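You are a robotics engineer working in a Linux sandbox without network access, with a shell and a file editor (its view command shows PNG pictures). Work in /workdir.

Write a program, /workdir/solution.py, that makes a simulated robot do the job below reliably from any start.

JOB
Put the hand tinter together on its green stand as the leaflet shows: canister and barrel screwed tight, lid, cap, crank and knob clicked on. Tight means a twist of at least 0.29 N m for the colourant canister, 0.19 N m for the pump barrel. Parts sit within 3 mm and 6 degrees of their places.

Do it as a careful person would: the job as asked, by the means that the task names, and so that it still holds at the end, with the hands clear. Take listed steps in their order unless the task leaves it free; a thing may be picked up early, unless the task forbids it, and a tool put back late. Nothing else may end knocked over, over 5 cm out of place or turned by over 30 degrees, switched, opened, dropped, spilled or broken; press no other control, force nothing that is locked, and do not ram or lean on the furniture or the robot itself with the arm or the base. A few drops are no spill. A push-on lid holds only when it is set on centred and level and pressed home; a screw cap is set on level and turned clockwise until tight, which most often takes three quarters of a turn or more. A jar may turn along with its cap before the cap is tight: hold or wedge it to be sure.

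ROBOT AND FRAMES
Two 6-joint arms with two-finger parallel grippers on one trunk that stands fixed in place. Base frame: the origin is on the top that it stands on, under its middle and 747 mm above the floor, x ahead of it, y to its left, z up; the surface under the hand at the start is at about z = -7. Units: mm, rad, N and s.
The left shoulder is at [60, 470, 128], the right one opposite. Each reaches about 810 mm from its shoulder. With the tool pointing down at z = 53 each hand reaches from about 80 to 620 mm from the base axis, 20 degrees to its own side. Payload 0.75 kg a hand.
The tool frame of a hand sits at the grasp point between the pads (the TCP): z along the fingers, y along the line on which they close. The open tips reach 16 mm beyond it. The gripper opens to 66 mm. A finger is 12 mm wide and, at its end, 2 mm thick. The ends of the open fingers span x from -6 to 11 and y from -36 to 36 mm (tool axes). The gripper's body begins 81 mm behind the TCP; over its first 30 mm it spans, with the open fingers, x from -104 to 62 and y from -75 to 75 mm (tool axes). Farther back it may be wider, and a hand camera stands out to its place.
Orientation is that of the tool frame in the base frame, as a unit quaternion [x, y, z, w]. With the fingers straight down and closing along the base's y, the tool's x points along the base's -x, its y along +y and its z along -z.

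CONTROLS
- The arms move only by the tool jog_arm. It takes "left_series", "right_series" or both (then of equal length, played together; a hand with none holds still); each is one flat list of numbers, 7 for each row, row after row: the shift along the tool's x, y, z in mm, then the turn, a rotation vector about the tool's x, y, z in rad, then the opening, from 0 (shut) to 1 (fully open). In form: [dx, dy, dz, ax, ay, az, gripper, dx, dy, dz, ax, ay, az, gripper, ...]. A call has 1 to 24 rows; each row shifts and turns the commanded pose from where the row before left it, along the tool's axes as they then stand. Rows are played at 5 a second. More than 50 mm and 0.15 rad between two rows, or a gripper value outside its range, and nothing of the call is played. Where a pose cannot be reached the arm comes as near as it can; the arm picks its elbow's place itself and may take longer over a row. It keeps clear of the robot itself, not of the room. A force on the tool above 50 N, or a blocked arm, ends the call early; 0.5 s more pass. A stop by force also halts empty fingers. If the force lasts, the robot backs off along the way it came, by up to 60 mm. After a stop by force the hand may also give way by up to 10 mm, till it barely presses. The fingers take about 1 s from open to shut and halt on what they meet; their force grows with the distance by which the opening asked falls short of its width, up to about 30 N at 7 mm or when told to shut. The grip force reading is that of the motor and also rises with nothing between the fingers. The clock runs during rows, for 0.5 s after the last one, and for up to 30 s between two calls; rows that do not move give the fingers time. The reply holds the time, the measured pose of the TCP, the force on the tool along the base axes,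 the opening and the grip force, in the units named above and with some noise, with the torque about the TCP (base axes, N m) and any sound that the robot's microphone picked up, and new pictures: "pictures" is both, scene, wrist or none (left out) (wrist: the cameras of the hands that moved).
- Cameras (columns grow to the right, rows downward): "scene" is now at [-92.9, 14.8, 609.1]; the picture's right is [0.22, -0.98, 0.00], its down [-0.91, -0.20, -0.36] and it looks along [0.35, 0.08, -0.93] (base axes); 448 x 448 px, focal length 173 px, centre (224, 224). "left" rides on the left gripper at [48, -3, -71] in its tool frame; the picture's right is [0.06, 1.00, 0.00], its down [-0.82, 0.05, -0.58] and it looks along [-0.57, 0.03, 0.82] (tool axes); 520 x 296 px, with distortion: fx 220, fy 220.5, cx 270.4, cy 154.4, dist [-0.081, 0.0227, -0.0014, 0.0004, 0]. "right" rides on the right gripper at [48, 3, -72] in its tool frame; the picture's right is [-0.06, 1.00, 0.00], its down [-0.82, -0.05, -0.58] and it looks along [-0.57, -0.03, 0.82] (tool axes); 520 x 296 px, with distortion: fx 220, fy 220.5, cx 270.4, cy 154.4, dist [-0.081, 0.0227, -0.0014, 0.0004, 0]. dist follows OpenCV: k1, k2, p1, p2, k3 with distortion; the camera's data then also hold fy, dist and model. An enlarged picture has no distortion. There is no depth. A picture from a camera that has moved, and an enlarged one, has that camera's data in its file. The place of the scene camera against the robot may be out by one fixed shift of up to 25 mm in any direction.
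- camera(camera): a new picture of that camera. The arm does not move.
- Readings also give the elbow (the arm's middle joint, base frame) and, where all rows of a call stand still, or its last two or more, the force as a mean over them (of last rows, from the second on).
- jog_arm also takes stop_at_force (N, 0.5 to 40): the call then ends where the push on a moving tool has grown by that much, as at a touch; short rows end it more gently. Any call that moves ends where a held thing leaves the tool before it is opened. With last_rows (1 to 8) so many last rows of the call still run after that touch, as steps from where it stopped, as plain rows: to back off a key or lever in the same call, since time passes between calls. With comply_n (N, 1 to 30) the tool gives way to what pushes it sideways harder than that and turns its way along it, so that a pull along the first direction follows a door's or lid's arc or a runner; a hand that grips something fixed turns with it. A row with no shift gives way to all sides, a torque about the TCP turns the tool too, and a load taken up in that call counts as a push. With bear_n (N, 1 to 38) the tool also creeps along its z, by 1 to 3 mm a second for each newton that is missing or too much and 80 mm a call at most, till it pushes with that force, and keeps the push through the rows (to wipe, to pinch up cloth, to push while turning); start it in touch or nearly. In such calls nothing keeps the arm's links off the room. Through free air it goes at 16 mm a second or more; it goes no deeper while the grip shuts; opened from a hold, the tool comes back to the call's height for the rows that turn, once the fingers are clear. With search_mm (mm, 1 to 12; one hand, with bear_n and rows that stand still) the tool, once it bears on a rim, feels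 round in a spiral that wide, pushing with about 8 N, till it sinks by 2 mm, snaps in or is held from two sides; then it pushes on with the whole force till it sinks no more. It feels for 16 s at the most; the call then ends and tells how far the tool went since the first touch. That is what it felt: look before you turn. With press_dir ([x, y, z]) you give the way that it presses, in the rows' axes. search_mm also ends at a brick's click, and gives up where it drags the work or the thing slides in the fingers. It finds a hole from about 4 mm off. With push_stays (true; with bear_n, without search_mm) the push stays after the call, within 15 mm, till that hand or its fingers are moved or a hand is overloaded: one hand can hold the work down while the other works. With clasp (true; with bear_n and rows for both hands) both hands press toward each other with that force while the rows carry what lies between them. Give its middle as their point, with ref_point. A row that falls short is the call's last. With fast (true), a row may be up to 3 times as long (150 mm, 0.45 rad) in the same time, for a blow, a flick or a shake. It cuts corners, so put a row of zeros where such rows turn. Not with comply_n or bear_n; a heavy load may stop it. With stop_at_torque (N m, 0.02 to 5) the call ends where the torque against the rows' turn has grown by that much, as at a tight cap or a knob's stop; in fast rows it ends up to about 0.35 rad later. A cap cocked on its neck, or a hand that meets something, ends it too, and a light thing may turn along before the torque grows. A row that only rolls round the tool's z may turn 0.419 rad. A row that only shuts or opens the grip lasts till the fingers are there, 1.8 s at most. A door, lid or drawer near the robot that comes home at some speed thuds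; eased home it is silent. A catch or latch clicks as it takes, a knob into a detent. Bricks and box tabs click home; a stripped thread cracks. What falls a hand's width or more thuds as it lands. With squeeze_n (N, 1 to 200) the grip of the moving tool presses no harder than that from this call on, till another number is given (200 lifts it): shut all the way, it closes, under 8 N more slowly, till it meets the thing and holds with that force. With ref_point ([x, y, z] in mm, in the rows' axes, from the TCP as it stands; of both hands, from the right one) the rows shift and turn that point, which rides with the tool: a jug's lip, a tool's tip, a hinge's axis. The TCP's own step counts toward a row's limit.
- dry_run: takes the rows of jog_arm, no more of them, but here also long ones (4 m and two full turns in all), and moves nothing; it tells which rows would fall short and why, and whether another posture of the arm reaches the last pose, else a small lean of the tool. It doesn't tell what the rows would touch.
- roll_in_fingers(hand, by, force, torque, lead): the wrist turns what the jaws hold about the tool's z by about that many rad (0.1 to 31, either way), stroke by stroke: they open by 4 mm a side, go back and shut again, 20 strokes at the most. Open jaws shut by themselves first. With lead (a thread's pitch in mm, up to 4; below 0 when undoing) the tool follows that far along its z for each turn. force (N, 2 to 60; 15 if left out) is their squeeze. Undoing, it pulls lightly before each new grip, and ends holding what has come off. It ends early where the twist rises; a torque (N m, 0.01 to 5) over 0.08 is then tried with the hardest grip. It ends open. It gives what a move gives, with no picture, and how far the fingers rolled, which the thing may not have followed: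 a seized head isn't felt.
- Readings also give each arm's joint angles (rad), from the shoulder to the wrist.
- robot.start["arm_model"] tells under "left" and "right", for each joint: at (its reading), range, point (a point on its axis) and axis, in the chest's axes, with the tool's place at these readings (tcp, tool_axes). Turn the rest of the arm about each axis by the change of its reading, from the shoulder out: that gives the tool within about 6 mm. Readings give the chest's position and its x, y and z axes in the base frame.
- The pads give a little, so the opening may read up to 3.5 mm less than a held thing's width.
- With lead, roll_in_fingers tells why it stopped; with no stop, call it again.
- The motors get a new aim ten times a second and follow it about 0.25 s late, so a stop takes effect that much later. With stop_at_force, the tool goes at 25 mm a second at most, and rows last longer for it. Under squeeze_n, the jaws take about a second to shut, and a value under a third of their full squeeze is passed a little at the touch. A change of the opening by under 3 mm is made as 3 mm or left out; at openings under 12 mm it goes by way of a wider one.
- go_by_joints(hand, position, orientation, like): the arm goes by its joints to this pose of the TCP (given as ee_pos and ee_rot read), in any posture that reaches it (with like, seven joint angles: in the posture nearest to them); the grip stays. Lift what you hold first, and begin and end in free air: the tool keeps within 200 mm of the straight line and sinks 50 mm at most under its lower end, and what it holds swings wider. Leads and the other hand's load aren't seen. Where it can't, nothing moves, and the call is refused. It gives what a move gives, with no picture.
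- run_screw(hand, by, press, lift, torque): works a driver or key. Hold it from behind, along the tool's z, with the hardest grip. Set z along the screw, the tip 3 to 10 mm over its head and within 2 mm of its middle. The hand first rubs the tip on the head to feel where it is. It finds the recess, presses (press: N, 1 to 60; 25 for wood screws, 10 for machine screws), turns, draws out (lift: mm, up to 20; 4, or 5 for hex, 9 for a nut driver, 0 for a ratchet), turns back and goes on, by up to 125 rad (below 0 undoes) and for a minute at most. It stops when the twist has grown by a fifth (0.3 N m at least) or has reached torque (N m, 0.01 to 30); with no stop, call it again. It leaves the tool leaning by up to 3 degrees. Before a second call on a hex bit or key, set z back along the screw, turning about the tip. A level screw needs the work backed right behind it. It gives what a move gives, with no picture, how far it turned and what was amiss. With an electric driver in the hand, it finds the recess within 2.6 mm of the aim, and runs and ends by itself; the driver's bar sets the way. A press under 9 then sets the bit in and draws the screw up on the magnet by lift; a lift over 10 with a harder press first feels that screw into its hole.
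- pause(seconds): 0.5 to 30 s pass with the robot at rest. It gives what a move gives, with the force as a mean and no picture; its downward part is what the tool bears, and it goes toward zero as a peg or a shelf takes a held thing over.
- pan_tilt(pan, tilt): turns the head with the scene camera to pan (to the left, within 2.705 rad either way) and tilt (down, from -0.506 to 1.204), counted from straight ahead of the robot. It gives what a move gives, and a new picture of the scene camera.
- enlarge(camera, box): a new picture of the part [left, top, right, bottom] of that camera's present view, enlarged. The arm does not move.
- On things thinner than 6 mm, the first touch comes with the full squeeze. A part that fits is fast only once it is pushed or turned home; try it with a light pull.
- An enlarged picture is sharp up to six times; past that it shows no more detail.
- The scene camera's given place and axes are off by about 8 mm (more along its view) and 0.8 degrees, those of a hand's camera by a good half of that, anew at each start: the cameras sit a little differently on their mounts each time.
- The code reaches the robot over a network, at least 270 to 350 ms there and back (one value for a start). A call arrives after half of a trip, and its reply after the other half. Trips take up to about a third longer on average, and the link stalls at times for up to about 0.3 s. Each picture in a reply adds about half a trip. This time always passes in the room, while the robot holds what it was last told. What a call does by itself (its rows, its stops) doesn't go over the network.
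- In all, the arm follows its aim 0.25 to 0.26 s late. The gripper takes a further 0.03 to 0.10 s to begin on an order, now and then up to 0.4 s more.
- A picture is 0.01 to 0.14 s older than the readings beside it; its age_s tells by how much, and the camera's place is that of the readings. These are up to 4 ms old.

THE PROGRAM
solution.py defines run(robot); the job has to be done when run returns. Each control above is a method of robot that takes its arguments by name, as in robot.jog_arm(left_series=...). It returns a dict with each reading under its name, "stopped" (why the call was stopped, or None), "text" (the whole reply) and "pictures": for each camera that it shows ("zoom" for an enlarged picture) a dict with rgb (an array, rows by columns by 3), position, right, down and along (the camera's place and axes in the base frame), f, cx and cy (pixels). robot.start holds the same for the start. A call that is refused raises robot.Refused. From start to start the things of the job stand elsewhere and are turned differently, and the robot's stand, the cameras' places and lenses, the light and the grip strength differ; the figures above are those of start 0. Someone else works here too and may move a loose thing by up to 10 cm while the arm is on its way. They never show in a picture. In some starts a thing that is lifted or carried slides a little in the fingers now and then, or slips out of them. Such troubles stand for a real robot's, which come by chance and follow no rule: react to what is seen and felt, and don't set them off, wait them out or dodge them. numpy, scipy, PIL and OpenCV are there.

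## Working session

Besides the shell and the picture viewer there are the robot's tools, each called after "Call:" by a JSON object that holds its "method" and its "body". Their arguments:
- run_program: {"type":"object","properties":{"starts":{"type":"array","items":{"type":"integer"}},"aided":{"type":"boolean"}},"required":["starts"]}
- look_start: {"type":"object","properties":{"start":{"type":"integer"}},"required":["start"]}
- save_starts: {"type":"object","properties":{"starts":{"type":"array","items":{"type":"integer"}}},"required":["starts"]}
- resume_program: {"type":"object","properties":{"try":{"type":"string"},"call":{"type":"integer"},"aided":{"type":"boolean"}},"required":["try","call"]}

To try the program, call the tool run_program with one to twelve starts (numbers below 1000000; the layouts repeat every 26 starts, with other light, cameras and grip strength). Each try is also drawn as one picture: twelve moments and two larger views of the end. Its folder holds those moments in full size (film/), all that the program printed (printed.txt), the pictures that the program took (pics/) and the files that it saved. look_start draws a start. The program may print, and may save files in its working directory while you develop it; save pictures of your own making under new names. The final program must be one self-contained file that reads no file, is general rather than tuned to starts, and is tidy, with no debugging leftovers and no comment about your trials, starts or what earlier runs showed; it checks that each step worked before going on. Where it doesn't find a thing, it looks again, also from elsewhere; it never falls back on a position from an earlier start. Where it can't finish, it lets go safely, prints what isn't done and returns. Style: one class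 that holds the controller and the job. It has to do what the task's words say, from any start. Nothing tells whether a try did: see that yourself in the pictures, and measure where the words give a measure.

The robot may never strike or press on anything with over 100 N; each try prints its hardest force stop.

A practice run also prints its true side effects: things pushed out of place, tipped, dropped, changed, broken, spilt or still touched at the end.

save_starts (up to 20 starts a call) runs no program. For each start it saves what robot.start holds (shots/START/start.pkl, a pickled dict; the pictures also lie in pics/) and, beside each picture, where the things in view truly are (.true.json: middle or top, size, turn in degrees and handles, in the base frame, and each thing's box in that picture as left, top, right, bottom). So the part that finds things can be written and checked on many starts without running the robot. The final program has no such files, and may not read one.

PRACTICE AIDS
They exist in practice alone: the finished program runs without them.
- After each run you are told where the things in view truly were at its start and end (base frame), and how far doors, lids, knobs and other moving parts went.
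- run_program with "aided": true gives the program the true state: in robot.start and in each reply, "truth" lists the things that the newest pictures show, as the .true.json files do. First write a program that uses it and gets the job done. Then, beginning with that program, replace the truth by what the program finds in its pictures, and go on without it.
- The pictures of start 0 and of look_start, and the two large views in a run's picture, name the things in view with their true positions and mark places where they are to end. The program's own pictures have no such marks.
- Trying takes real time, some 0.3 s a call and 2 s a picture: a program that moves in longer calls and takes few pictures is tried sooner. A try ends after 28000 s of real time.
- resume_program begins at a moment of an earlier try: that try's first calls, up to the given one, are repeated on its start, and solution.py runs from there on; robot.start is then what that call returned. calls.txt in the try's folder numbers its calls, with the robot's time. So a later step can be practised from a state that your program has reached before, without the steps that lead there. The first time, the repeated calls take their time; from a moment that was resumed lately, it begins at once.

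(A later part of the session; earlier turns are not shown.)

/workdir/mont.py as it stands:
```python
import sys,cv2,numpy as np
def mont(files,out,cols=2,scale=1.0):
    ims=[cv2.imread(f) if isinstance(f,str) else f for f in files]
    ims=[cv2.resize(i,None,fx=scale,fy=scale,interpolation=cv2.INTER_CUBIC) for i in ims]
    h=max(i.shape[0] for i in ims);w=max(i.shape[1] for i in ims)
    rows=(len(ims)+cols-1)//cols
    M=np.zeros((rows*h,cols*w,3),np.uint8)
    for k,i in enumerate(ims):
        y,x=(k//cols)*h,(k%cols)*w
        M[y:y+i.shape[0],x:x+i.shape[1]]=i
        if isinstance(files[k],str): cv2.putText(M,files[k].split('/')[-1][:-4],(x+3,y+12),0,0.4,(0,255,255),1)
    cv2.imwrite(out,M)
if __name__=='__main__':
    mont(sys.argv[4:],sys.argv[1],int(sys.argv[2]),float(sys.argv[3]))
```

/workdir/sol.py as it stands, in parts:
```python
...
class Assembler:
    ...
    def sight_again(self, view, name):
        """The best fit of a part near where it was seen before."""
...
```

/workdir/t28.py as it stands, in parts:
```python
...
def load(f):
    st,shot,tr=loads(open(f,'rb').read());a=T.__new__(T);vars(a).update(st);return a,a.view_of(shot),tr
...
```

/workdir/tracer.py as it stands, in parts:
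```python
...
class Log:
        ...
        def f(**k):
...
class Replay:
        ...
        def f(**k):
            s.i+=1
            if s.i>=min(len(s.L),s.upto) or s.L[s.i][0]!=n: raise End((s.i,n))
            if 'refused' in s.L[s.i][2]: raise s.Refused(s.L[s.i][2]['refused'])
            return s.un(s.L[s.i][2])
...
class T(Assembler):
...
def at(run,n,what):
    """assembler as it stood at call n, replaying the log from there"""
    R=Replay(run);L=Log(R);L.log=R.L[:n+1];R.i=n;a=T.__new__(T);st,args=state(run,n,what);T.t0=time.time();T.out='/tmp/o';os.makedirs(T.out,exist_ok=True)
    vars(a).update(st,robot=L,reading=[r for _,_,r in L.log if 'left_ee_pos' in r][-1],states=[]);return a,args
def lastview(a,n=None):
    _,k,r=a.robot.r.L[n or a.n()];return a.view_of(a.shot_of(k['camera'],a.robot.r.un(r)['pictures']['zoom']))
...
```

Call:
{"method": "run_program", "body": {"starts": [105,107,117,118,119,120,121,122,123,124,125,126], "aided": true}}

```text
start 105: the program ran to its end; ended at 672 s after 391 calls; force stops 0; side effects: none; picture: runs/059_start105/film.png
truly, at the start (base frame, mm): canister seal middle [215.0, -11.0, -1.0], turned -115.0 degrees; stirring paddle middle [278.0, -31.0, 55.0], turned -92.0 degrees; pump plunger middle [276.0, -96.0, 52.0], turned -92.0 degrees; dose collar middle [87.0, -14.0, 2.0], turned -140.0 degrees; colourant canister middle [29.0, 148.0, 23.0], turned 32.0 degrees; canister lid middle [317.0, 224.0, 3.0], turned -56.0 degrees; stirring crank middle [285.0, 418.0, 4.0], turned -166.0 degrees; pump barrel middle [201.0, -214.0, 12.0], turned -28.0 degrees; barrel cap middle [4.0, -204.0, 3.0], turned -88.0 degrees; plunger knob middle [240.0, 260.0, 8.0], turned 140.0 degrees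; leaflet middle [566.0, 15.0, 128.0], turned -92.0 degrees; teal t-shirt middle [282.0, -428.0, 27.0], its own corners (two of the hem, then the upper outer ends) [[203.0, -429.0, -4.0], [275.0, -423.0, -4.0], [328.0, -528.0, -4.0], [230.0, -349.0, -4.0]], the middle of its top edge [365.0, -453.0, 0.0], 20% lying open
truly, at the end (base frame, mm): canister seal middle [185.0, 167.0, 69.0], turned -78.0 degrees; stirring paddle middle [278.0, -31.0, 55.0], turned -92.0 degrees; pump valve middle [213.0, -148.0, 7.0], turned -30.0 degrees; pump plunger middle [276.0, -96.0, 52.0], turned -92.0 degrees; dose collar middle [87.0, -14.0, 2.0], turned -140.0 degrees; colourant canister middle [29.0, 148.0, 23.0], turned 32.0 degrees; canister lid middle [317.0, 224.0, 3.0], turned -56.0 degrees; stirring crank middle [285.0, 418.0, 4.0], turned -166.0 degrees; pump barrel middle [201.0, -214.0, 12.0], turned -28.0 degrees; barrel cap middle [4.0, -204.0, 3.0], turned -88.0 degrees; plunger knob middle [240.0, 260.0, 8.0], turned 140.0 degrees; teal t-shirt middle [282.0, -428.0, 27.0], its own corners (two of the hem, then the upper outer ends) [[203.0, -429.0, -4.0], [275.0, -423.0, -4.0], [328.0, -528.0, -4.0], [230.0, -349.0, -4.0]], the middle of its top edge [365.0, -453.0, 0.0], 20% lying open; leaflet middle [510.0, -645.0, 128.0], turned -92.0 degrees
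todo 10

start 107: the program ran to its end; ended at 1635 s after 873 calls; force stops 0; side effects: none; picture: runs/059_start107/film.png
truly, at the start (base frame, mm): canister seal middle [360.0, 109.0, 0.0], turned -55.0 degrees; stirring paddle middle [327.0, -46.0, 56.0], turned -93.0 degrees; pump plunger middle [324.0, -111.0, 53.0], turned -93.0 degrees; dose collar middle [68.0, 46.0, 3.0], turned 13.0 degrees; colourant canister middle [204.0, 269.0, 24.0], turned -118.0 degrees; canister lid middle [376.0, 211.0, 4.0], turned -134.0 degrees; stirring crank middle [93.0, 152.0, 5.0], turned 17.0 degrees; pump barrel middle [42.0, -145.0, 13.0], turned -52.0 degrees; barrel cap middle [407.0, -24.0, 4.0], turned 159.0 degrees; plunger knob middle [411.0, -151.0, 9.0], turned -59.0 degrees; leaflet middle [593.0, 105.0, 128.0], turned -81.0 degrees; teal t-shirt middle [327.0, -442.0, 28.0], its own corners (two of the hem, then the upper outer ends) [[248.0, -443.0, -3.0], [320.0, -437.0, -3.0], [372.0, -542.0, -3.0], [276.0, -363.0, -3.0]], the middle of its top edge [410.0, -468.0, 1.0], 20% lying open
truly, at the end (base frame, mm): canister seal middle [235.0, 153.0, 70.0], turned -87.0 degrees; stirring paddle middle [236.0, 153.0, 147.0], turned -92.0 degrees; pump plunger middle [232.0, 69.0, 147.0], turned -49.0 degrees; dose collar middle [232.0, 68.0, 179.0], turned 41.0 degrees; colourant canister middle [236.0, 154.0, 126.0], turned 98.0 degrees; canister lid middle [236.0, 154.0, 181.0], turned -136.0 degrees; stirring crank middle [235.0, 138.0, 206.0], turned -93.0 degrees; pump barrel middle [232.0, 69.0, 113.0], turned -103.0 degrees; barrel cap middle [232.0, 69.0, 164.0], turned 171.0 degrees; plunger knob middle [232.0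, 69.0, 203.0], turned 44.0 degrees; teal t-shirt middle [327.0, -442.0, 28.0], its own corners (two of the hem, then the upper outer ends) [[248.0, -443.0, -3.0], [320.0, -437.0, -3.0], [372.0, -542.0, -3.0], [276.0, -363.0, -3.0]], the middle of its top edge [410.0, -468.0, 1.0], 20% lying open; leaflet middle [553.0, -661.0, 128.0], turned -93.0 degrees
todo 0

start 117: the program ran to its end; ended at 1391 s after 804 calls; force stops 0; side effects: none; picture: runs/059_start117/film.png
truly, at the start (base frame, mm): canister seal middle [248.0, 111.0, 1.0], turned 64.0 degrees; stirring paddle middle [359.0, 66.0, 58.0], turned -98.0 degrees; pump valve middle [163.0, 169.0, 9.0], turned 11.0 degrees; pump plunger middle [350.0, 2.0, 54.0], turned -98.0 degrees; dose collar middle [84.0, 75.0, 4.0], turned 59.0 degrees; colourant canister middle [83.0, 303.0, 25.0], turned -105.0 degrees; canister lid middle [446.0, 516.0, 6.0], turned 5.0 degrees; stirring crank middle [415.0, 152.0, 6.0], turned 178.0 degrees; pump barrel middle [247.0, 5.0, 14.0], turned -119.0 degrees; barrel cap middle [174.0, 290.0, 6.0], turned 18.0 degrees; plunger knob middle [269.0, -90.0, 10.0], turned -7.0 degrees; leaflet middle [527.0, -568.0, 130.0], turned -98.0 degrees; teal t-shirt middle [322.0, -328.0, 29.0], its own corners (two of the hem, then the upper outer ends) [[243.0, -322.0, -2.0], [316.0, -323.0, -2.0], [357.0, -432.0, -2.0], [278.0, -244.0, -2.0]], the middle of its top edge [402.0, -362.0, 2.0], 20% lying open; leaflet middle [650.0, 177.0, 130.0], turned -103.0 degrees
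truly, at the end (base frame, mm): stirring paddle middle [286.0, 273.0, 149.0], turned -100.0 degrees; pump plunger middle [275.0, 189.0, 148.0], turned -130.0 degrees; dose collar middle [274.0, 189.0, 180.0], turned -100.0 degrees; colourant canister middle [286.0, 273.0, 128.0], turned -109.0 degrees; canister lid middle [286.0, 273.0, 183.0], turned -78.0 degrees; stirring crank middle [284.0, 258.0, 208.0], turned -98.0 degrees; pump barrel middle [275.0, 189.0, 115.0], turned -173.0 degrees; barrel cap middle [275.0, 189.0, 165.0], turned 11.0 degrees; plunger knob middle [275.0, 189.0, 204.0], turned -29.0 degrees; leaflet middle [527.0, -568.0, 130.0], turned -98.0 degrees; teal t-shirt middle [322.0, -328.0, 29.0], its own corners (two of the hem, then the upper outer ends) [[243.0, -322.0, -2.0], [316.0, -323.0, -2.0], [357.0, -432.0, -2.0], [278.0, -244.0, -2.0]], the middle of its top edge [402.0, -362.0, 2.0], 20% lying open; folded teal t-shirt middle [190.0, -889.0, 28.0], turned -97.0 degrees
todo 0

start 118: the program ran to its end; ended at 1601 s after 920 calls; force stops 0; side effects: none; picture: runs/059_start118/film.png
truly, at the start (base frame, mm): canister seal middle [150.0, 107.0, 4.0], turned 53.0 degrees; stirring paddle middle [374.0, -19.0, 60.0], turned -90.0 degrees; pump valve middle [297.0, -160.0, 12.0], turned -171.0 degrees; pump plunger middle [374.0, -84.0, 57.0], turned -90.0 degrees; dose collar middle [95.0, 229.0, 7.0], turned 36.0 degrees; colourant canister middle [294.0, 395.0, 28.0], turned 12.0 degrees; canister lid middle [470.0, 414.0, 8.0], turned 92.0 degrees; stirring crank middle [158.0, 225.0, 8.0], turned -156.0 degrees; pump barrel middle [136.0, -111.0, 17.0], turned -77.0 degrees; barrel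 cap middle [289.0, -86.0, 8.0], turned -159.0 degrees; plunger knob middle [228.0, 19.0, 13.0], turned 71.0 degrees; leaflet middle [558.0, 82.0, 132.0], turned -79.0 degrees
truly, at the end (base frame, mm): stirring paddle middle [273.0, 175.0, 151.0], turned -90.0 degrees; pump plunger middle [273.0, 91.0, 151.0], turned -44.0 degrees; dose collar middle [273.0, 90.0, 183.0], turned 110.0 degrees; colourant canister middle [273.0, 176.0, 130.0], turned 40.0 degrees; canister lid middle [273.0, 176.0, 185.0], turned 90.0 degrees; stirring crank middle [274.0, 160.0, 210.0], turned -88.0 degrees; pump barrel middle [273.0, 91.0, 117.0], turned 51.0 degrees; barrel cap middle [273.0, 91.0, 167.0], turned -86.0 degrees; plunger knob middle [273.0, 91.0, 207.0], turned 41.0 degrees; teal t-shirt middle [394.0, -414.0, 31.0], its own corners (two of the hem, then the upper outer ends) [[315.0, -420.0, 1.0], [387.0, -411.0, 1.0], [443.0, -513.0, 1.0], [338.0, -338.0, 1.0]], the middle of its top edge [477.0, -437.0, 5.0], 20% lying open
todo 0

start 119: the program ran to its end; ended at 1461 s after 881 calls; force stops 0; side effects: none; picture: runs/059_start119/film.png
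truly, at the start (base frame, mm): canister seal middle [266.0, 448.0, -5.0], turned -44.0 degrees; stirring paddle middle [347.0, 44.0, 52.0], turned -83.0 degrees; pump valve middle [428.0, 173.0, 3.0], turned 99.0 degrees; pump plunger middle [354.0, -21.0, 48.0], turned -83.0 degrees; dose collar middle [424.0, 220.0, -2.0], turned -55.0 degrees; colourant canister middle [224.0, 29.0, 19.0], turned -179.0 degrees; canister lid middle [392.0, 309.0, 0.0], turned -129.0 degrees; stirring crank middle [202.0, 363.0, 0.0], turned -137.0 degrees; pump barrel middle [220.0, -177.0, 8.0], turned -132.0 degrees; barrel cap middle [448.0, -19.0, 0.0], turned -136.0 degrees; plunger knob middle [147.0, 172.0, 4.0], turned 137.0 degrees; teal t-shirt middle [411.0, -347.0, 23.0], its own corners (two of the hem, then the upper outer ends) [[333.0, -361.0, -7.0], [404.0, -344.0, -8.0], [472.0, -439.0, -8.0], [348.0, -277.0, -8.0]], the middle of its top edge [497.0, -360.0, -4.0], 20% lying open; leaflet middle [670.0, -527.0, 124.0], turned -83.0 degrees; leaflet middle [617.0, 175.0, 124.0], turned -83.0 degrees
truly, at the end (base frame, mm): canister seal middle [224.0, 226.0, 65.0], turned -50.0 degrees; stirring paddle middle [224.0, 225.0, 143.0], turned -83.0 degrees; pump valve middle [234.0, 141.0, 74.0], turned 47.0 degrees; pump plunger middle [234.0, 141.0, 142.0], turned -60.0 degrees; dose collar middle [234.0, 141.0, 174.0], turned -56.0 degrees; colourant canister middle [224.0, 225.0, 122.0], turned -178.0 degrees; canister lid middle [224.0, 225.0, 177.0], turned 178.0 degrees; stirring crank middle [226.0, 210.0, 202.0], turned -83.0 degrees; pump barrel middle [234.0, 141.0, 109.0], turned -63.0 degrees; barrel cap middle [234.0, 141.0, 159.0], turned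 99.0 degrees; plunger knob middle [234.0, 141.0, 198.0], turned 130.0 degrees; teal t-shirt middle [411.0, -347.0, 23.0], its own corners (two of the hem, then the upper outer ends) [[333.0, -361.0, -7.0], [404.0, -344.0, -8.0], [472.0, -439.0, -8.0], [348.0, -277.0, -8.0]], the middle of its top edge [497.0, -360.0, -4.0], 20% lying open
todo 0

start 120: the program ran to its end; ended at 1323 s after 807 calls; force stops 0; side effects: none; picture: runs/059_start120/film.png
truly, at the start (base frame, mm): canister seal middle [239.0, 363.0, -5.0], turned -37.0 degrees; stirring paddle middle [341.0, 52.0, 52.0], turned -81.0 degrees; pump plunger middle [351.0, -12.0, 48.0], turned -81.0 degrees; dose collar middle [125.0, 120.0, -2.0], turned 47.0 degrees; colourant canister middle [328.0, 191.0, 19.0], turned 107.0 degrees; canister lid middle [233.0, 479.0, 0.0], turned -159.0 degrees; stirring crank middle [104.0, 240.0, 0.0], turned -89.0 degrees; pump barrel middle [456.0, -119.0, 8.0], turned -168.0 degrees; barrel cap middle [241.0, 3.0, 0.0], turned 86.0 degrees; plunger knob middle [114.0, 18.0, 4.0], turned 53.0 degrees; teal t-shirt middle [422.0, -335.0, 23.0], its own corners (two of the hem, then the upper outer ends) [[345.0, -353.0, -7.0], [414.0, -332.0, -8.0], [486.0, -424.0, -8.0], [355.0, -268.0, -8.0]], the middle of its top edge [508.0, -344.0, -4.0], 20% lying open; leaflet middle [688.0, -504.0, 124.0], turned -81.0 degrees; leaflet middle [566.0, 273.0, 124.0], turned -77.0 degrees
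truly, at the end (base frame, mm): canister seal middle [210.0, 229.0, 65.0], turned -48.0 degrees; stirring paddle middle [211.0, 228.0, 143.0], turned -81.0 degrees; pump plunger middle [224.0, 145.0, 142.0], turned -102.0 degrees; dose collar middle [224.0, 145.0, 174.0], turned 102.0 degrees; colourant canister middle [211.0, 229.0, 122.0], turned 51.0 degrees; canister lid middle [211.0, 229.0, 177.0], turned -150.0 degrees; stirring crank middle [213.0, 213.0, 202.0], turned -81.0 degrees; pump barrel middle [224.0, 145.0, 109.0], turned 143.0 degrees; barrel cap middle [224.0, 145.0, 159.0], turned 157.0 degrees; plunger knob middle [224.0, 144.0, 198.0], turned 96.0 degrees; teal t-shirt middle [422.0, -335.0, 23.0], its own corners (two of the hem, then the upper outer ends) [[345.0, -353.0, -7.0], [414.0, -332.0, -8.0], [486.0, -424.0, -8.0], [355.0, -268.0, -8.0]], the middle of its top edge [508.0, -344.0, -4.0], 20% lying open
todo 0

start 121: the program ran to its end; ended at 1438 s after 824 calls; force stops 0; side effects: none; picture: runs/059_start121/film.png
truly, at the start (base frame, mm): canister seal middle [382.0, 116.0, 2.0], turned 66.0 degrees; stirring paddle middle [336.0, -8.0, 58.0], turned -96.0 degrees; pump plunger middle [330.0, -73.0, 55.0], turned -96.0 degrees; dose collar middle [375.0, 52.0, 5.0], turned 158.0 degrees; colourant canister middle [495.0, 444.0, 26.0], turned 120.0 degrees; canister lid middle [378.0, 400.0, 6.0], turned -30.0 degrees; stirring crank middle [159.0, 358.0, 7.0], turned 51.0 degrees; pump barrel middle [245.0, -39.0, 15.0], turned -120.0 degrees; barrel cap middle [234.0, 290.0, 6.0], turned -158.0 degrees; plunger knob middle [134.0, 154.0, 11.0], turned 66.0 degrees; leaflet middle [619.0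, 36.0, 130.0], turned -96.0 degrees; teal t-shirt middle [315.0, -403.0, 30.0], its own corners (two of the hem, then the upper outer ends) [[236.0, -400.0, -1.0], [309.0, -399.0, -1.0], [355.0, -506.0, -1.0], [268.0, -322.0, -1.0]], the middle of its top edge [396.0, -434.0, 3.0], 20% lying open
truly, at the end (base frame, mm): canister seal middle [256.0, 196.0, 72.0], turned 37.0 degrees; stirring paddle middle [256.0, 196.0, 149.0], turned -95.0 degrees; pump plunger middle [248.0, 111.0, 149.0], turned -7.0 degrees; dose collar middle [248.0, 111.0, 181.0], turned 168.0 degrees; colourant canister middle [256.0, 196.0, 128.0], turned 38.0 degrees; canister lid middle [256.0, 196.0, 183.0], turned -64.0 degrees; stirring crank middle [254.0, 180.0, 208.0], turned -97.0 degrees; pump barrel middle [248.0, 111.0, 115.0], turned 160.0 degrees; barrel cap middle [248.0, 111.0, 165.0], turned -149.0 degrees; plunger knob middle [248.0, 111.0, 205.0], turned 91.0 degrees; teal t-shirt middle [315.0, -403.0, 30.0], its own corners (two of the hem, then the upper outer ends) [[236.0, -400.0, -1.0], [309.0, -399.0, -1.0], [355.0, -506.0, -1.0], [268.0, -322.0, -1.0]], the middle of its top edge [396.0, -434.0, 3.0], 20% lying open; leaflet middle [529.0, -635.0, 130.0], turned -96.0 degrees
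todo 0

start 122: the program ran to its end; ended at 2003 s after 1049 calls; force stops 0; side effects: none; picture: runs/059_start122/film.png
truly, at the start (base frame, mm): canister seal middle [268.0, 501.0, -1.0], turned 99.0 degrees; stirring paddle middle [282.0, 37.0, 56.0], turned -93.0 degrees; pump valve middle [364.0, 203.0, 7.0], turned 174.0 degrees; pump plunger middle [278.0, -28.0, 52.0], turned -93.0 degrees; dose collar middle [35.0, 191.0, 2.0], turned -94.0 degrees; colourant canister middle [321.0, 400.0, 23.0], turned 1.0 degrees; canister lid middle [300.0, 144.0, 4.0], turned -70.0 degrees; stirring crank middle [249.0, 301.0, 6.0], turned -172.0 degrees; pump barrel middle [361.0, -135.0, 12.0], turned 29.0 degrees; barrel cap middle [146.0, -41.0, 4.0], turned 111.0 degrees; plunger knob middle [59.0, 273.0, 8.0], turned 17.0 degrees; leaflet middle [499.0, -582.0, 128.0], turned -93.0 degrees; teal t-shirt middle [276.0, -359.0, 27.0], its own corners (two of the hem, then the upper outer ends) [[197.0, -359.0, -3.0], [269.0, -354.0, -3.0], [319.0, -460.0, -4.0], [226.0, -279.0, -4.0]], the middle of its top edge [358.0, -386.0, 0.0], 20% lying open; leaflet middle [552.0, 286.0, 128.0], turned -90.0 degrees
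truly, at the end (base frame, mm): canister seal middle [194.0, 238.0, 69.0], turned 90.0 degrees; stirring paddle middle [193.0, 238.0, 147.0], turned -94.0 degrees; pump valve middle [189.0, 153.0, 78.0], turned -174.0 degrees; pump plunger middle [188.0, 153.0, 147.0], turned -112.0 degrees; dose collar middle [188.0, 153.0, 179.0], turned -38.0 degrees; colourant canister middle [193.0, 238.0, 126.0], turned 35.0 degrees; canister lid middle [193.0, 238.0, 181.0], turned -118.0 degrees; stirring crank middle [192.0, 222.0, 206.0], turned -95.0 degrees; pump barrel middle [188.0, 153.0, 113.0], turned -26.0 degrees; barrel cap middle [188.0, 153.0, 163.0], turned 138.0 degrees; plunger knob middle [189.0, 152.0, 203.0], turned 46.0 degrees; leaflet middle [499.0, -582.0, 128.0], turned -93.0 degrees; teal t-shirt middle [276.0, -359.0, 27.0], its own corners (two of the hem, then the upper outer ends) [[197.0, -359.0, -3.0], [269.0, -354.0, -3.0], [319.0, -460.0, -4.0], [226.0, -279.0, -4.0]], the middle of its top edge [358.0, -386.0, 0.0], 20% lying open
todo 0

start 123: the program ran to its end; ended at 1673 s after 939 calls; force stops 0; side effects: none; picture: runs/059_start123/film.png
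truly, at the start (base frame, mm): canister seal middle [145.0, 281.0, 3.0], turned 20.0 degrees; stirring paddle middle [374.0, 21.0, 60.0], turned -86.0 degrees; pump valve middle [254.0, -106.0, 11.0], turned -109.0 degrees; pump plunger middle [378.0, -44.0, 56.0], turned -86.0 degrees; dose collar middle [316.0, -87.0, 6.0], turned -88.0 degrees; colourant canister middle [418.0, 145.0, 27.0], turned -87.0 degrees; canister lid middle [382.0, 446.0, 8.0], turned -177.0 degrees; stirring crank middle [210.0, 324.0, 8.0], turned 68.0 degrees; pump barrel middle [470.0, -74.0, 16.0], turned -109.0 degrees; barrel cap middle [120.0, -85.0, 8.0], turned -163.0 degrees; plunger knob middle [149.0, -183.0, 12.0], turned 85.0 degrees; leaflet middle [631.0, 173.0, 132.0], turned -92.0 degrees; teal t-shirt middle [416.0, -373.0, 31.0], its own corners (two of the hem, then the upper outer ends) [[337.0, -382.0, 0.0], [409.0, -369.0, 0.0], [471.0, -468.0, 0.0], [357.0, -299.0, 0.0]], the middle of its top edge [501.0, -390.0, 4.0], 20% lying open
truly, at the end (base frame, mm): stirring paddle middle [262.0, 209.0, 151.0], turned -83.0 degrees; pump valve middle [267.0, 125.0, 82.0], turned -62.0 degrees; pump plunger middle [267.0, 125.0, 150.0], turned 4.0 degrees; dose collar middle [267.0, 124.0, 182.0], turned -25.0 degrees; colourant canister middle [262.0, 210.0, 130.0], turned 121.0 degrees; canister lid middle [262.0, 210.0, 185.0], turned 96.0 degrees; stirring crank middle [263.0, 194.0, 210.0], turned -89.0 degrees; pump barrel middle [267.0, 125.0, 117.0], turned 38.0 degrees; barrel cap middle [267.0, 125.0, 167.0], turned -132.0 degrees; plunger knob middle [267.0, 125.0, 206.0], turned 74.0 degrees; teal t-shirt middle [416.0, -373.0, 31.0], its own corners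 (two of the hem, then the upper outer ends) [[337.0, -382.0, 0.0], [409.0, -369.0, 0.0], [471.0, -468.0, 0.0], [357.0, -299.0, 0.0]], the middle of its top edge [501.0, -390.0, 4.0], 20% lying open
todo 0

start 124: the program ran to its end; ended at 1448 s after 821 calls; force stops 0; side effects: none; picture: runs/059_start124/film.png
truly, at the start (base frame, mm): canister seal middle [463.0, 104.0, 3.0], turned 176.0 degrees; stirring paddle middle [343.0, -21.0, 60.0], turned -96.0 degrees; pump plunger middle [337.0, -86.0, 56.0], turned -96.0 degrees; dose collar middle [339.0, 86.0, 6.0], turned 106.0 degrees; colourant canister middle [290.0, 304.0, 27.0], turned 122.0 degrees; canister lid middle [152.0, 161.0, 8.0], turned -118.0 degrees; stirring crank middle [188.0, 287.0, 8.0], turned 105.0 degrees; pump barrel middle [235.0, -116.0, 16.0], turned -7.0 degrees; barrel cap middle [159.0, 86.0, 8.0], turned 94.0 degrees; plunger knob middle [69.0, -80.0, 12.0], turned 136.0 degrees; leaflet middle [642.0, 233.0, 132.0], turned -90.0 degrees; teal t-shirt middle [321.0, -417.0, 31.0], its own corners (two of the hem, then the upper outer ends) [[241.0, -413.0, 1.0], [314.0, -412.0, 1.0], [359.0, -520.0, 0.0], [274.0, -335.0, 0.0]], the middle of its top edge [402.0, -448.0, 4.0], 20% lying open
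truly, at the end (base frame, mm): canister seal middle [265.0, 183.0, 73.0], turned -158.0 degrees; stirring paddle middle [264.0, 182.0, 151.0], turned -96.0 degrees; pump plunger middle [255.0, 98.0, 150.0], turned -57.0 degrees; dose collar middle [256.0, 97.0, 183.0], turned 161.0 degrees; colourant canister middle [264.0, 183.0, 130.0], turned 93.0 degrees; canister lid middle [264.0, 183.0, 185.0], turned -124.0 degrees; stirring crank middle [262.0, 167.0, 210.0], turned -97.0 degrees; pump barrel middle [255.0, 98.0, 117.0], turned -113.0 degrees; barrel cap middle [255.0, 98.0, 167.0], turned 88.0 degrees; plunger knob middle [256.0, 98.0, 207.0], turned 177.0 degrees; teal t-shirt middle [321.0, -417.0, 31.0], its own corners (two of the hem, then the upper outer ends) [[241.0, -413.0, 1.0], [314.0, -412.0, 1.0], [359.0, -520.0, 0.0], [274.0, -335.0, 0.0]], the middle of its top edge [402.0, -448.0, 4.0], 20% lying open; leaflet middle [533.0, -649.0, 132.0], turned -96.0 degrees
todo 0

start 125: the program ran to its end; ended at 1188 s after 721 calls; force stops 0; side effects: none; picture: runs/059_start125/film.png
truly, at the start (base frame, mm): canister seal middle [274.0, -5.0, 0.0], turned 85.0 degrees; stirring paddle middle [372.0, 14.0, 57.0], turned -87.0 degrees; pump valve middle [171.0, 0.0, 8.0], turned 14.0 degrees; pump plunger middle [376.0, -51.0, 53.0], turned -87.0 degrees; dose collar middle [217.0, -40.0, 3.0], turned 160.0 degrees; colourant canister middle [187.0, 288.0, 24.0], turned 163.0 degrees; canister lid middle [148.0, 153.0, 5.0], turned 19.0 degrees; stirring crank middle [186.0, 404.0, 5.0], turned 108.0 degrees; pump barrel middle [307.0, 49.0, 13.0], turned -168.0 degrees; barrel cap middle [429.0, 54.0, 5.0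], turned -152.0 degrees; plunger knob middle [264.0, -134.0, 9.0], turned -67.0 degrees; leaflet middle [588.0, 200.0, 129.0], turned -83.0 degrees; teal t-shirt middle [414.0, -380.0, 28.0], its own corners (two of the hem, then the upper outer ends) [[335.0, -389.0, -2.0], [407.0, -376.0, -2.0], [469.0, -475.0, -3.0], [354.0, -306.0, -3.0]], the middle of its top edge [499.0, -397.0, 1.0], 20% lying open
truly, at the end (base frame, mm): stirring paddle middle [260.0, 202.0, 148.0], turned -86.0 degrees; pump plunger middle [265.0, 118.0, 147.0], turned 7.0 degrees; dose collar middle [266.0, 117.0, 179.0], turned 164.0 degrees; colourant canister middle [260.0, 203.0, 127.0], turned -170.0 degrees; canister lid middle [260.0, 203.0, 182.0], turned 69.0 degrees; stirring crank middle [261.0, 187.0, 207.0], turned -87.0 degrees; pump barrel middle [265.0, 118.0, 114.0], turned -101.0 degrees; barrel cap middle [265.0, 118.0, 164.0], turned -165.0 degrees; plunger knob middle [265.0, 118.0, 203.0], turned -19.0 degrees; teal t-shirt middle [414.0, -380.0, 28.0], its own corners (two of the hem, then the upper outer ends) [[335.0, -389.0, -2.0], [407.0, -376.0, -2.0], [469.0, -475.0, -3.0], [354.0, -306.0, -3.0]], the middle of its top edge [499.0, -397.0, 1.0], 20% lying open
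todo 0

start 126: the program ran to its end; ended at 1635 s after 923 calls; force stops 0; side effects: none; picture: runs/059_start126/film.png
truly, at the start (base frame, mm): canister seal middle [451.0, 327.0, -1.0], turned 65.0 degrees; stirring paddle middle [350.0, -36.0, 55.0], turned -95.0 degrees; pump valve middle [279.0, -159.0, 7.0], turned 21.0 degrees; pump plunger middle [344.0, -100.0, 52.0], turned -95.0 degrees; dose collar middle [204.0, -99.0, 2.0], turned -120.0 degrees; colourant canister middle [417.0, 65.0, 23.0], turned -35.0 degrees; canister lid middle [422.0, 193.0, 3.0], turned 49.0 degrees; stirring crank middle [165.0, 273.0, 4.0], turned 130.0 degrees; pump barrel middle [416.0, -125.0, 12.0], turned 126.0 degrees; barrel cap middle [338.0, 270.0, 3.0], turned 32.0 degrees; plunger knob middle [118.0, 131.0, 8.0], turned 16.0 degrees; leaflet middle [647.0, 76.0, 128.0], turned -94.0 degrees; teal t-shirt middle [335.0, -431.0, 27.0], its own corners (two of the hem, then the upper outer ends) [[255.0, -430.0, -4.0], [328.0, -427.0, -4.0], [376.0, -534.0, -4.0], [286.0, -350.0, -4.0]], the middle of its top edge [416.0, -461.0, 0.0], 20% lying open
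truly, at the end (base frame, mm): canister seal middle [266.0, 167.0, 69.0], turned 57.0 degrees; stirring paddle middle [266.0, 167.0, 146.0], turned -96.0 degrees; pump plunger middle [259.0, 82.0, 146.0], turned -50.0 degrees; dose collar middle [259.0, 82.0, 178.0], turned -99.0 degrees; colourant canister middle [266.0, 167.0, 125.0], turned 37.0 degrees; canister lid middle [266.0, 167.0, 181.0], turned 45.0 degrees; stirring crank middle [265.0, 151.0, 205.0], turned -96.0 degrees; pump barrel middle [259.0, 82.0, 113.0], turned 163.0 degrees; barrel cap middle [259.0, 82.0, 163.0], turned 43.0 degrees; plunger knob middle [259.0, 82.0, 202.0], turned 57.0 degrees; teal t-shirt middle [335.0, -431.0, 27.0], its own corners (two of the hem, then the upper outer ends) [[255.0, -430.0, -4.0], [328.0, -427.0, -4.0], [376.0, -534.0, -4.0], [286.0, -350.0, -4.0]], the middle of its top edge [416.0, -461.0, 0.0], 20% lying open; leaflet middle [552.0, -660.0, 128.0], turned -95.0 degrees
todo 0
```

```bash
cd /workdir; for r in runs/059*; do echo "$r: $(grep -E '^[a-zA-Z]' $r/trace.txt | tr '\n' ';')"; done; grep -v '^      #' runs/059_start105/trace.txt | cut -c1-210 | sed -n 1,60p
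```

```text
runs/059_start105: canister: its place stays unsure;canister: its place stays unsure;canister: its place stays unsure;canister: its place stays unsure;canister: its place stays unsure;canister: its place stays unsure;Giving up: the canister could not be fitted. Not done: canister, paddle, lid, crank, valve, barrel, plunger, cap, collar, knob.;
runs/059_start107: 
runs/059_start117: canister: the grip missed;crank: the fingers met something;
runs/059_start118: 
runs/059_start119: 
runs/059_start120: 
runs/059_start121: 
runs/059_start122: lid: the grip missed;crank: the grip missed;
runs/059_start123: valve: it does not sit on its place;valve: there is no free way;valve: there is no free way;
runs/059_start124: 
runs/059_start125: 
runs/059_start126: barrel: the grip missed;
  12 t7 room [([578.0, 3.0], 1.1), ([515.0, -663.0], 0.94)]
  35 t94 cal left 13 [ 0.4 -0.1  0.2 -0.5  0.2 -1. ] [-1.8 -3.8 -6.4] stand [183.3 127.2  -5.9] -92.1
  35 t94 room [([578.0, 15.0], 1.1), ([521.0, -653.0], 0.92)]
  67 t201 cal right 25 [-0.1 -0.4  0.1  1.2 -1.6  5. ] [-5.2  0.9 -1.1] stand [187.5 128.9  -5.6] -91.9
  67 t201 room [([584.0, 16.0], 1.1), ([523.0, -643.0], 0.98)]
  67 t201 survey scene {'seal': 1.04, 'canister': 0.92, 'paddle': 1.03, 'lid': 1.08, 'crank': 1.01, 'valve': 1.01, 'barrel': 1.03, 'plunger': 1.03, 'cap': 0.96, 'collar': 1.03, 'knob': 1.11}
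  67 t201 STEP seal 363s
  67 t201   plan  left direct -17.7 0.3s
  79 t253   look seal r1.03 moved [ 1.7  0.3 -0.3] tilt 0 sunk -0.2
  88 t268   take left score -6.4 slant 30 site 8 w 35.3 [213.7 -16.8  10.5]
  91 t273   load r0.99 sh0.82 [ 0.7  0.9 -0.3] [ 0.2 -0.6 -0.5]
  91 t273   base s0.95 sh0.27 [-0.8 -0.5 -0.1]
  96 t280   settle 2 [ 0.4 -0.1 -4.4] [ 0.2  0.2 -3.8]
 113 t303   lower 17 [-40.6   0.8  70.2] ok F [0.2, 5.2, 10.0]
 121 t317   base s0.75 sh0.39 [-0.8 -0.2 -0.4]
 121 t317   inspect True r0.92 s0.87 sh0.66 [-0.3 -0.4  0.2] [-0.2 -1.1  0. ] T [ 2. -3.] yaw14 tilt0 foot71
 121 t317 STEP canister 507s
 121 t317   plan  left direct -18.2 0.4s
 126 t328   look canister r0.88 moved [57.7 35.7  0.6] tilt 90 sunk 0.7
 131 t334   look canister r0.99 moved [-56.8 -36.4  -0.3] tilt 90 sunk 0.4
 136 t340   look canister r0.85 moved [57.  36.3  0.4] tilt 90 sunk 0.7
 141 t346   look canister r0.94 moved [-56.6 -36.2  -0.8] tilt 90 sunk 0.0
 146 t353   look canister r0.86 moved [56.5 36.2  0.8] tilt 90 sunk 0.9
 151 t359   look canister r0.90 moved [-56.8 -36.4  -0.6] tilt 90 sunk 0.3
 156 t365   look canister r0.88 moved [56.9 36.4  0.6] tilt 90 sunk 0.8
 161 t372   look canister r0.92 moved [-56.7 -36.3  -0.6] tilt 90 sunk 0.3
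 166 t378   look canister r0.87 moved [56.7 36.3  0.4] tilt 90 sunk 0.6
canister: its place stays unsure
 167 t381 STEP canister 579s
 167 t381   plan  left direct -17.3 0.4s
 171 t385   look canister r1.03 moved [-56.5 -36.1  -0.5] tilt 90 sunk 0.2
 175 t390   look canister r0.87 moved [56.2 36.2  0.7] tilt 90 sunk 0.8
 180 t396   look canister r0.95 moved [-56.5 -36.4  -0.6] tilt 90 sunk 0.3
 185 t403   look canister r0.85 moved [56.6 36.4  0.5] tilt 90 sunk 0.7
 190 t409   look canister r0.95 moved [-56.6 -36.6  -0.5] tilt 90 sunk 0.2
 195 t415   look canister r0.82 moved [56.6 36.4  0.6] tilt 90 sunk 0.8
 200 t421   look canister r0.96 moved [-56.9 -36.3  -0.6] tilt 90 sunk 0.2
 205 t428   look canister r0.85 moved [56.8 36.5  0.6] tilt 90 sunk 0.8
 210 t434   look canister r0.94 moved [-56.4 -36.5  -0.5] tilt 90 sunk 0.3
canister: its place stays unsure
 211 t437 STEP canister 646s
 211 t437   plan  left direct -16.8 0.5s
 215 t441   look canister r0.90 moved [56.7 36.5  0.4] tilt 90 sunk 0.7
 220 t448   look canister r0.98 moved [-56.7 -36.6  -0.5] tilt 90 sunk 0.3
 225 t454   look canister r0.86 moved [56.8 36.4  0.6] tilt 90 sunk 0.8
 230 t460   look canister r0.94 moved [-56.7 -36.4  -0.5] tilt 90 sunk 0.3
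 235 t466   look canister r0.85 moved [56.7 36.3  0.5] tilt 90 sunk 0.8
 240 t473   look canister r0.96 moved [-56.9 -36.5  -0.5] tilt 90 sunk 0.3
 245 t479   look canister r0.84 moved [56.6 36.8  0.5] tilt 90 sunk 0.7
 250 t486   look canister r0.91 moved [-56.6 -36.7  -0.5] tilt 90 sunk 0.3
 255 t492   look canister r0.85 moved [56.8 36.7  0.4] tilt 90 sunk 0.6
canister: its place stays unsure
 256 t495 STEP canister 716s
 256 t495   plan  left direct -17.3 0.4s
 260 t499   look canister r1.05 moved [-56.5 -36.3  -0.6] tilt 90 sunk 0.0
 264 t504   look canister r0.87 moved [56.4 36.   0.8] tilt 90 sunk 0.7
 269 t510   look canister r0.94 moved [-56.7 -36.4  -0.5] tilt 90 sunk 0.2
 274 t517   look canister r0.83 moved [56.9 36.3  0.5] tilt 90 sunk 0.7
 279 t523   look canister r0.93 moved [-56.9 -36.1  -0.6] tilt 90 sunk 0.2
 284 t529   look canister r0.84 moved [56.5 36.4  0.8] tilt 90 sunk 0.9
```

```bash
cd /workdir/runs/059_start105 && python3 ../../mont.py /tmp/m.jpg 2 1 v0126_look.jpg v0131_look.jpg v0136_look.jpg v0175_look.jpg
```

```text
(no output)
```

View /tmp/m.jpg

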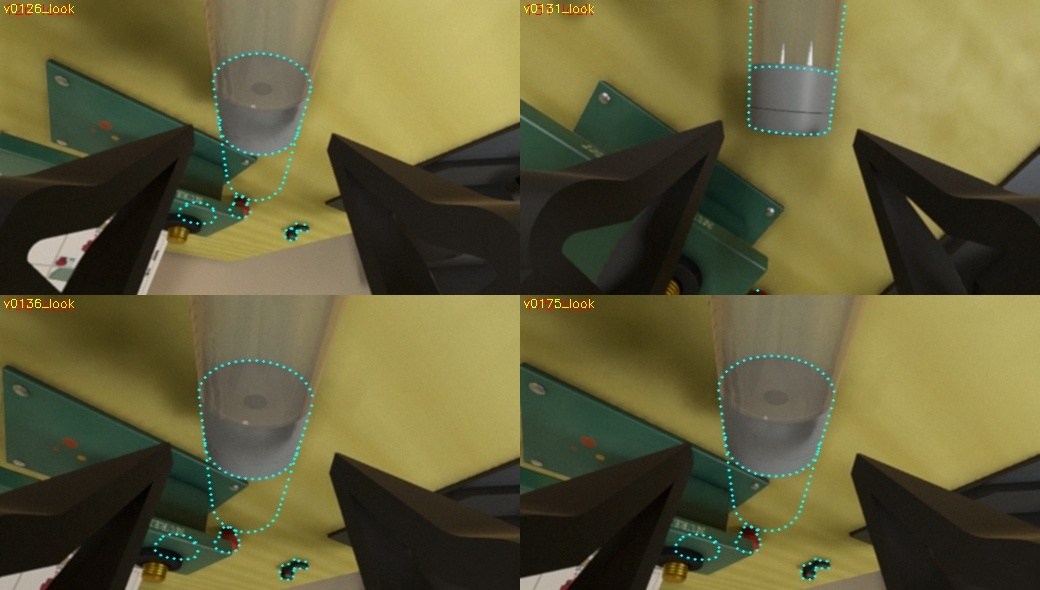

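```bash
cd /workdir && cat > t34.py <<'E'
from tracer import *
T.say=T.pic=T.keep=lambda *a:None
run='059_start105';S=pickle.load(open(f'runs/{run}/states.pkl','rb'))
for n in [x[0] for x in S if x[1]=='look_over' and 121<x[0]<140]:
    a,(side,name,again)=at(run,n,'look_over');v=lastview(a,n+1);F=[];r=sol.rated
    def spy(*x): F.append(r(*x));return F[-1]
    sol.rated=spy;b=a.sight_again(v,name);sol.rated=r
    print(n,b.place,[(int(norm(f.place-(29,148,23))),'r%.2f s%.2f a%.2f sh%.2f'%(f.rating,f.support,f.all_round,f.shown)) for f in F if f.support>.4])
E
./py t34.py; grep -n -A12 'STEP valve' runs/059_start123/trace.txt | cut -c1-200 | head -70
```

```text
125 [ 87.8 183.2  23.2] [(2, 'r0.97 s0.62 a0.55 sh0.65'), (3, 'r0.78 s0.54 a0.39 sh0.67'), (2, 'r0.94 s0.59 a0.54 sh0.64'), (2, 'r0.97 s0.62 a0.55 sh0.65'), (68, 'r0.88 s0.54 a0.52 sh1.00'), (2, 'r0.97 s0.61 a0.55 sh0.65')]
130 [ 30.9 146.8  22.9] [(68, 'r0.71 s0.40 a0.45 sh1.00'), (2, 'r0.99 s0.60 a0.59 sh0.62')]
135 [ 87.9 183.1  23.3] [(2, 'r0.95 s0.61 a0.53 sh0.66'), (2, 'r0.95 s0.61 a0.54 sh0.66'), (68, 'r0.85 s0.52 a0.50 sh1.00'), (2, 'r0.95 s0.61 a0.53 sh0.66'), (2, 'r0.96 s0.61 a0.54 sh0.66')]
74: 375 t686 STEP valve 1107s
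75- 381 t694   look valve r1.01 moved [ 1.4  0.4 -0. ] tilt 0 sunk -0.2
76- 385 t698   look valve r1.06 moved [0.1 0.2 0.2] tilt 0 sunk 0.0
77- 394 t712   take left score 4.4 slant 30 site 18 w 14.6 [ 249.5 -105.5   25.2]
78- 396 t715   load r1.03 sh0.90 [ 1.2 -0.5 -1.3] [-0.2 -0.1 -0.2]
79- 396 t715   base s0.96 sh0.34 [ 0.3  0.  -0.7]
80- 401 t721   settle 2 [ 0.5  0.8 -4.9] [ 0.1  0.5 -4.1]
81- 407 t728   lower 6 [44.6  0.3 75.9] ok F [-3.3, 2.0, 13.1]
82- 414 t739   base s0.80 sh0.35 [0.3 0.2 0.3]
83- 414 t739   inspect False r0.61 s0.56 sh0.54 [0.2 0.2 0.9] [-0.1 -0.1  0.4] T [-3. -5.] yaw25 tilt0 foot72
84-valve: it does not sit on its place
85: 415 t742 STEP valve 1177s
86- 418 t745   base s0.82 sh0.35 [0.4 0.1 0.4]
87- 418 t745   inspect False r0.57 s0.53 sh0.56 [0.3 0.1 1.2] [-0.1 -0.1 -2. ] T [-3. -5.] yaw25 tilt0 foot72
88- 418 t745 search valve
89- 427 t756 survey scene {'valve': 0.71, 'barrel': 1.16, 'plunger': 1.01, 'cap': 1.03, 'collar': 1.06, 'knob': 1.05}
90- 427 t756   plan  left via [420. 318.] z0.0 -54.3 4.3s
91- 427 t756   plan NONE -0.8
92- 427 t756   plan NONE 0.8
93- 433 t784 survey left {'valve': None}
94- 433 t784   look valve LOST
95- 433 t784 search valve
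96- 441 t795 survey scene {'valve': None, 'barrel': 1.17, 'plunger': 0.99, 'cap': 1.03, 'collar': 1.07, 'knob': 1.05}
97- 456 t795 survey scene {'valve': None, 'barrel': 1.16, 'plunger': 0.97, 'cap': 1.02, 'collar': 1.04, 'knob': 1.05}
--
113: 504 t946 STEP valve 1441s
114-valve: there is no free way
115: 506 t951 STEP valve 1447s
116- 511 t962   base s0.82 sh0.27 [ 0.2 -0.2 -0.2]
117- 511 t962   inspect True r0.99 s0.90 sh0.52 [0.3 0.2 0.5] [-0.1 -0.  -1.7] T [-3. -4.] yaw25 tilt0 foot72
118- 511 t962 STEP barrel 1458s
119- 511 t962   plan  right via [450. 120.] z1.0 -16.9 19.8s
120- 520 t993   look barrel r1.11 moved [-1.5 -0.6 -0.6] tilt 93 sunk -0.7
121- 520 t993   plan  right via [450. 120.] z1.0 -6.5 14.7s
122- 524 t1006   look barrel r0.83 moved [  5.5 -51.2  -0. ] tilt 93 sunk -0.7
123- 524 t1006   plan  right via [450. 120.] z1.0 -5.6 10.6s
124- 528 t1020   look barrel r1.08 moved [-1.4 -3.4  0.6] tilt 93 sunk -0.1
125- 528 t1020   plan  right via [450. 120.] z1.0 -5.4 10.7s
126- 537 t1043   take right score -5.4 slant 48 site 74 w 28.6 [ 469.2 -165.1   23.4]
127- 540 t1051   load r0.98 sh1.00 [ 0.4 -0.2  0.4] [-0.  -0.1 -0.2]
```

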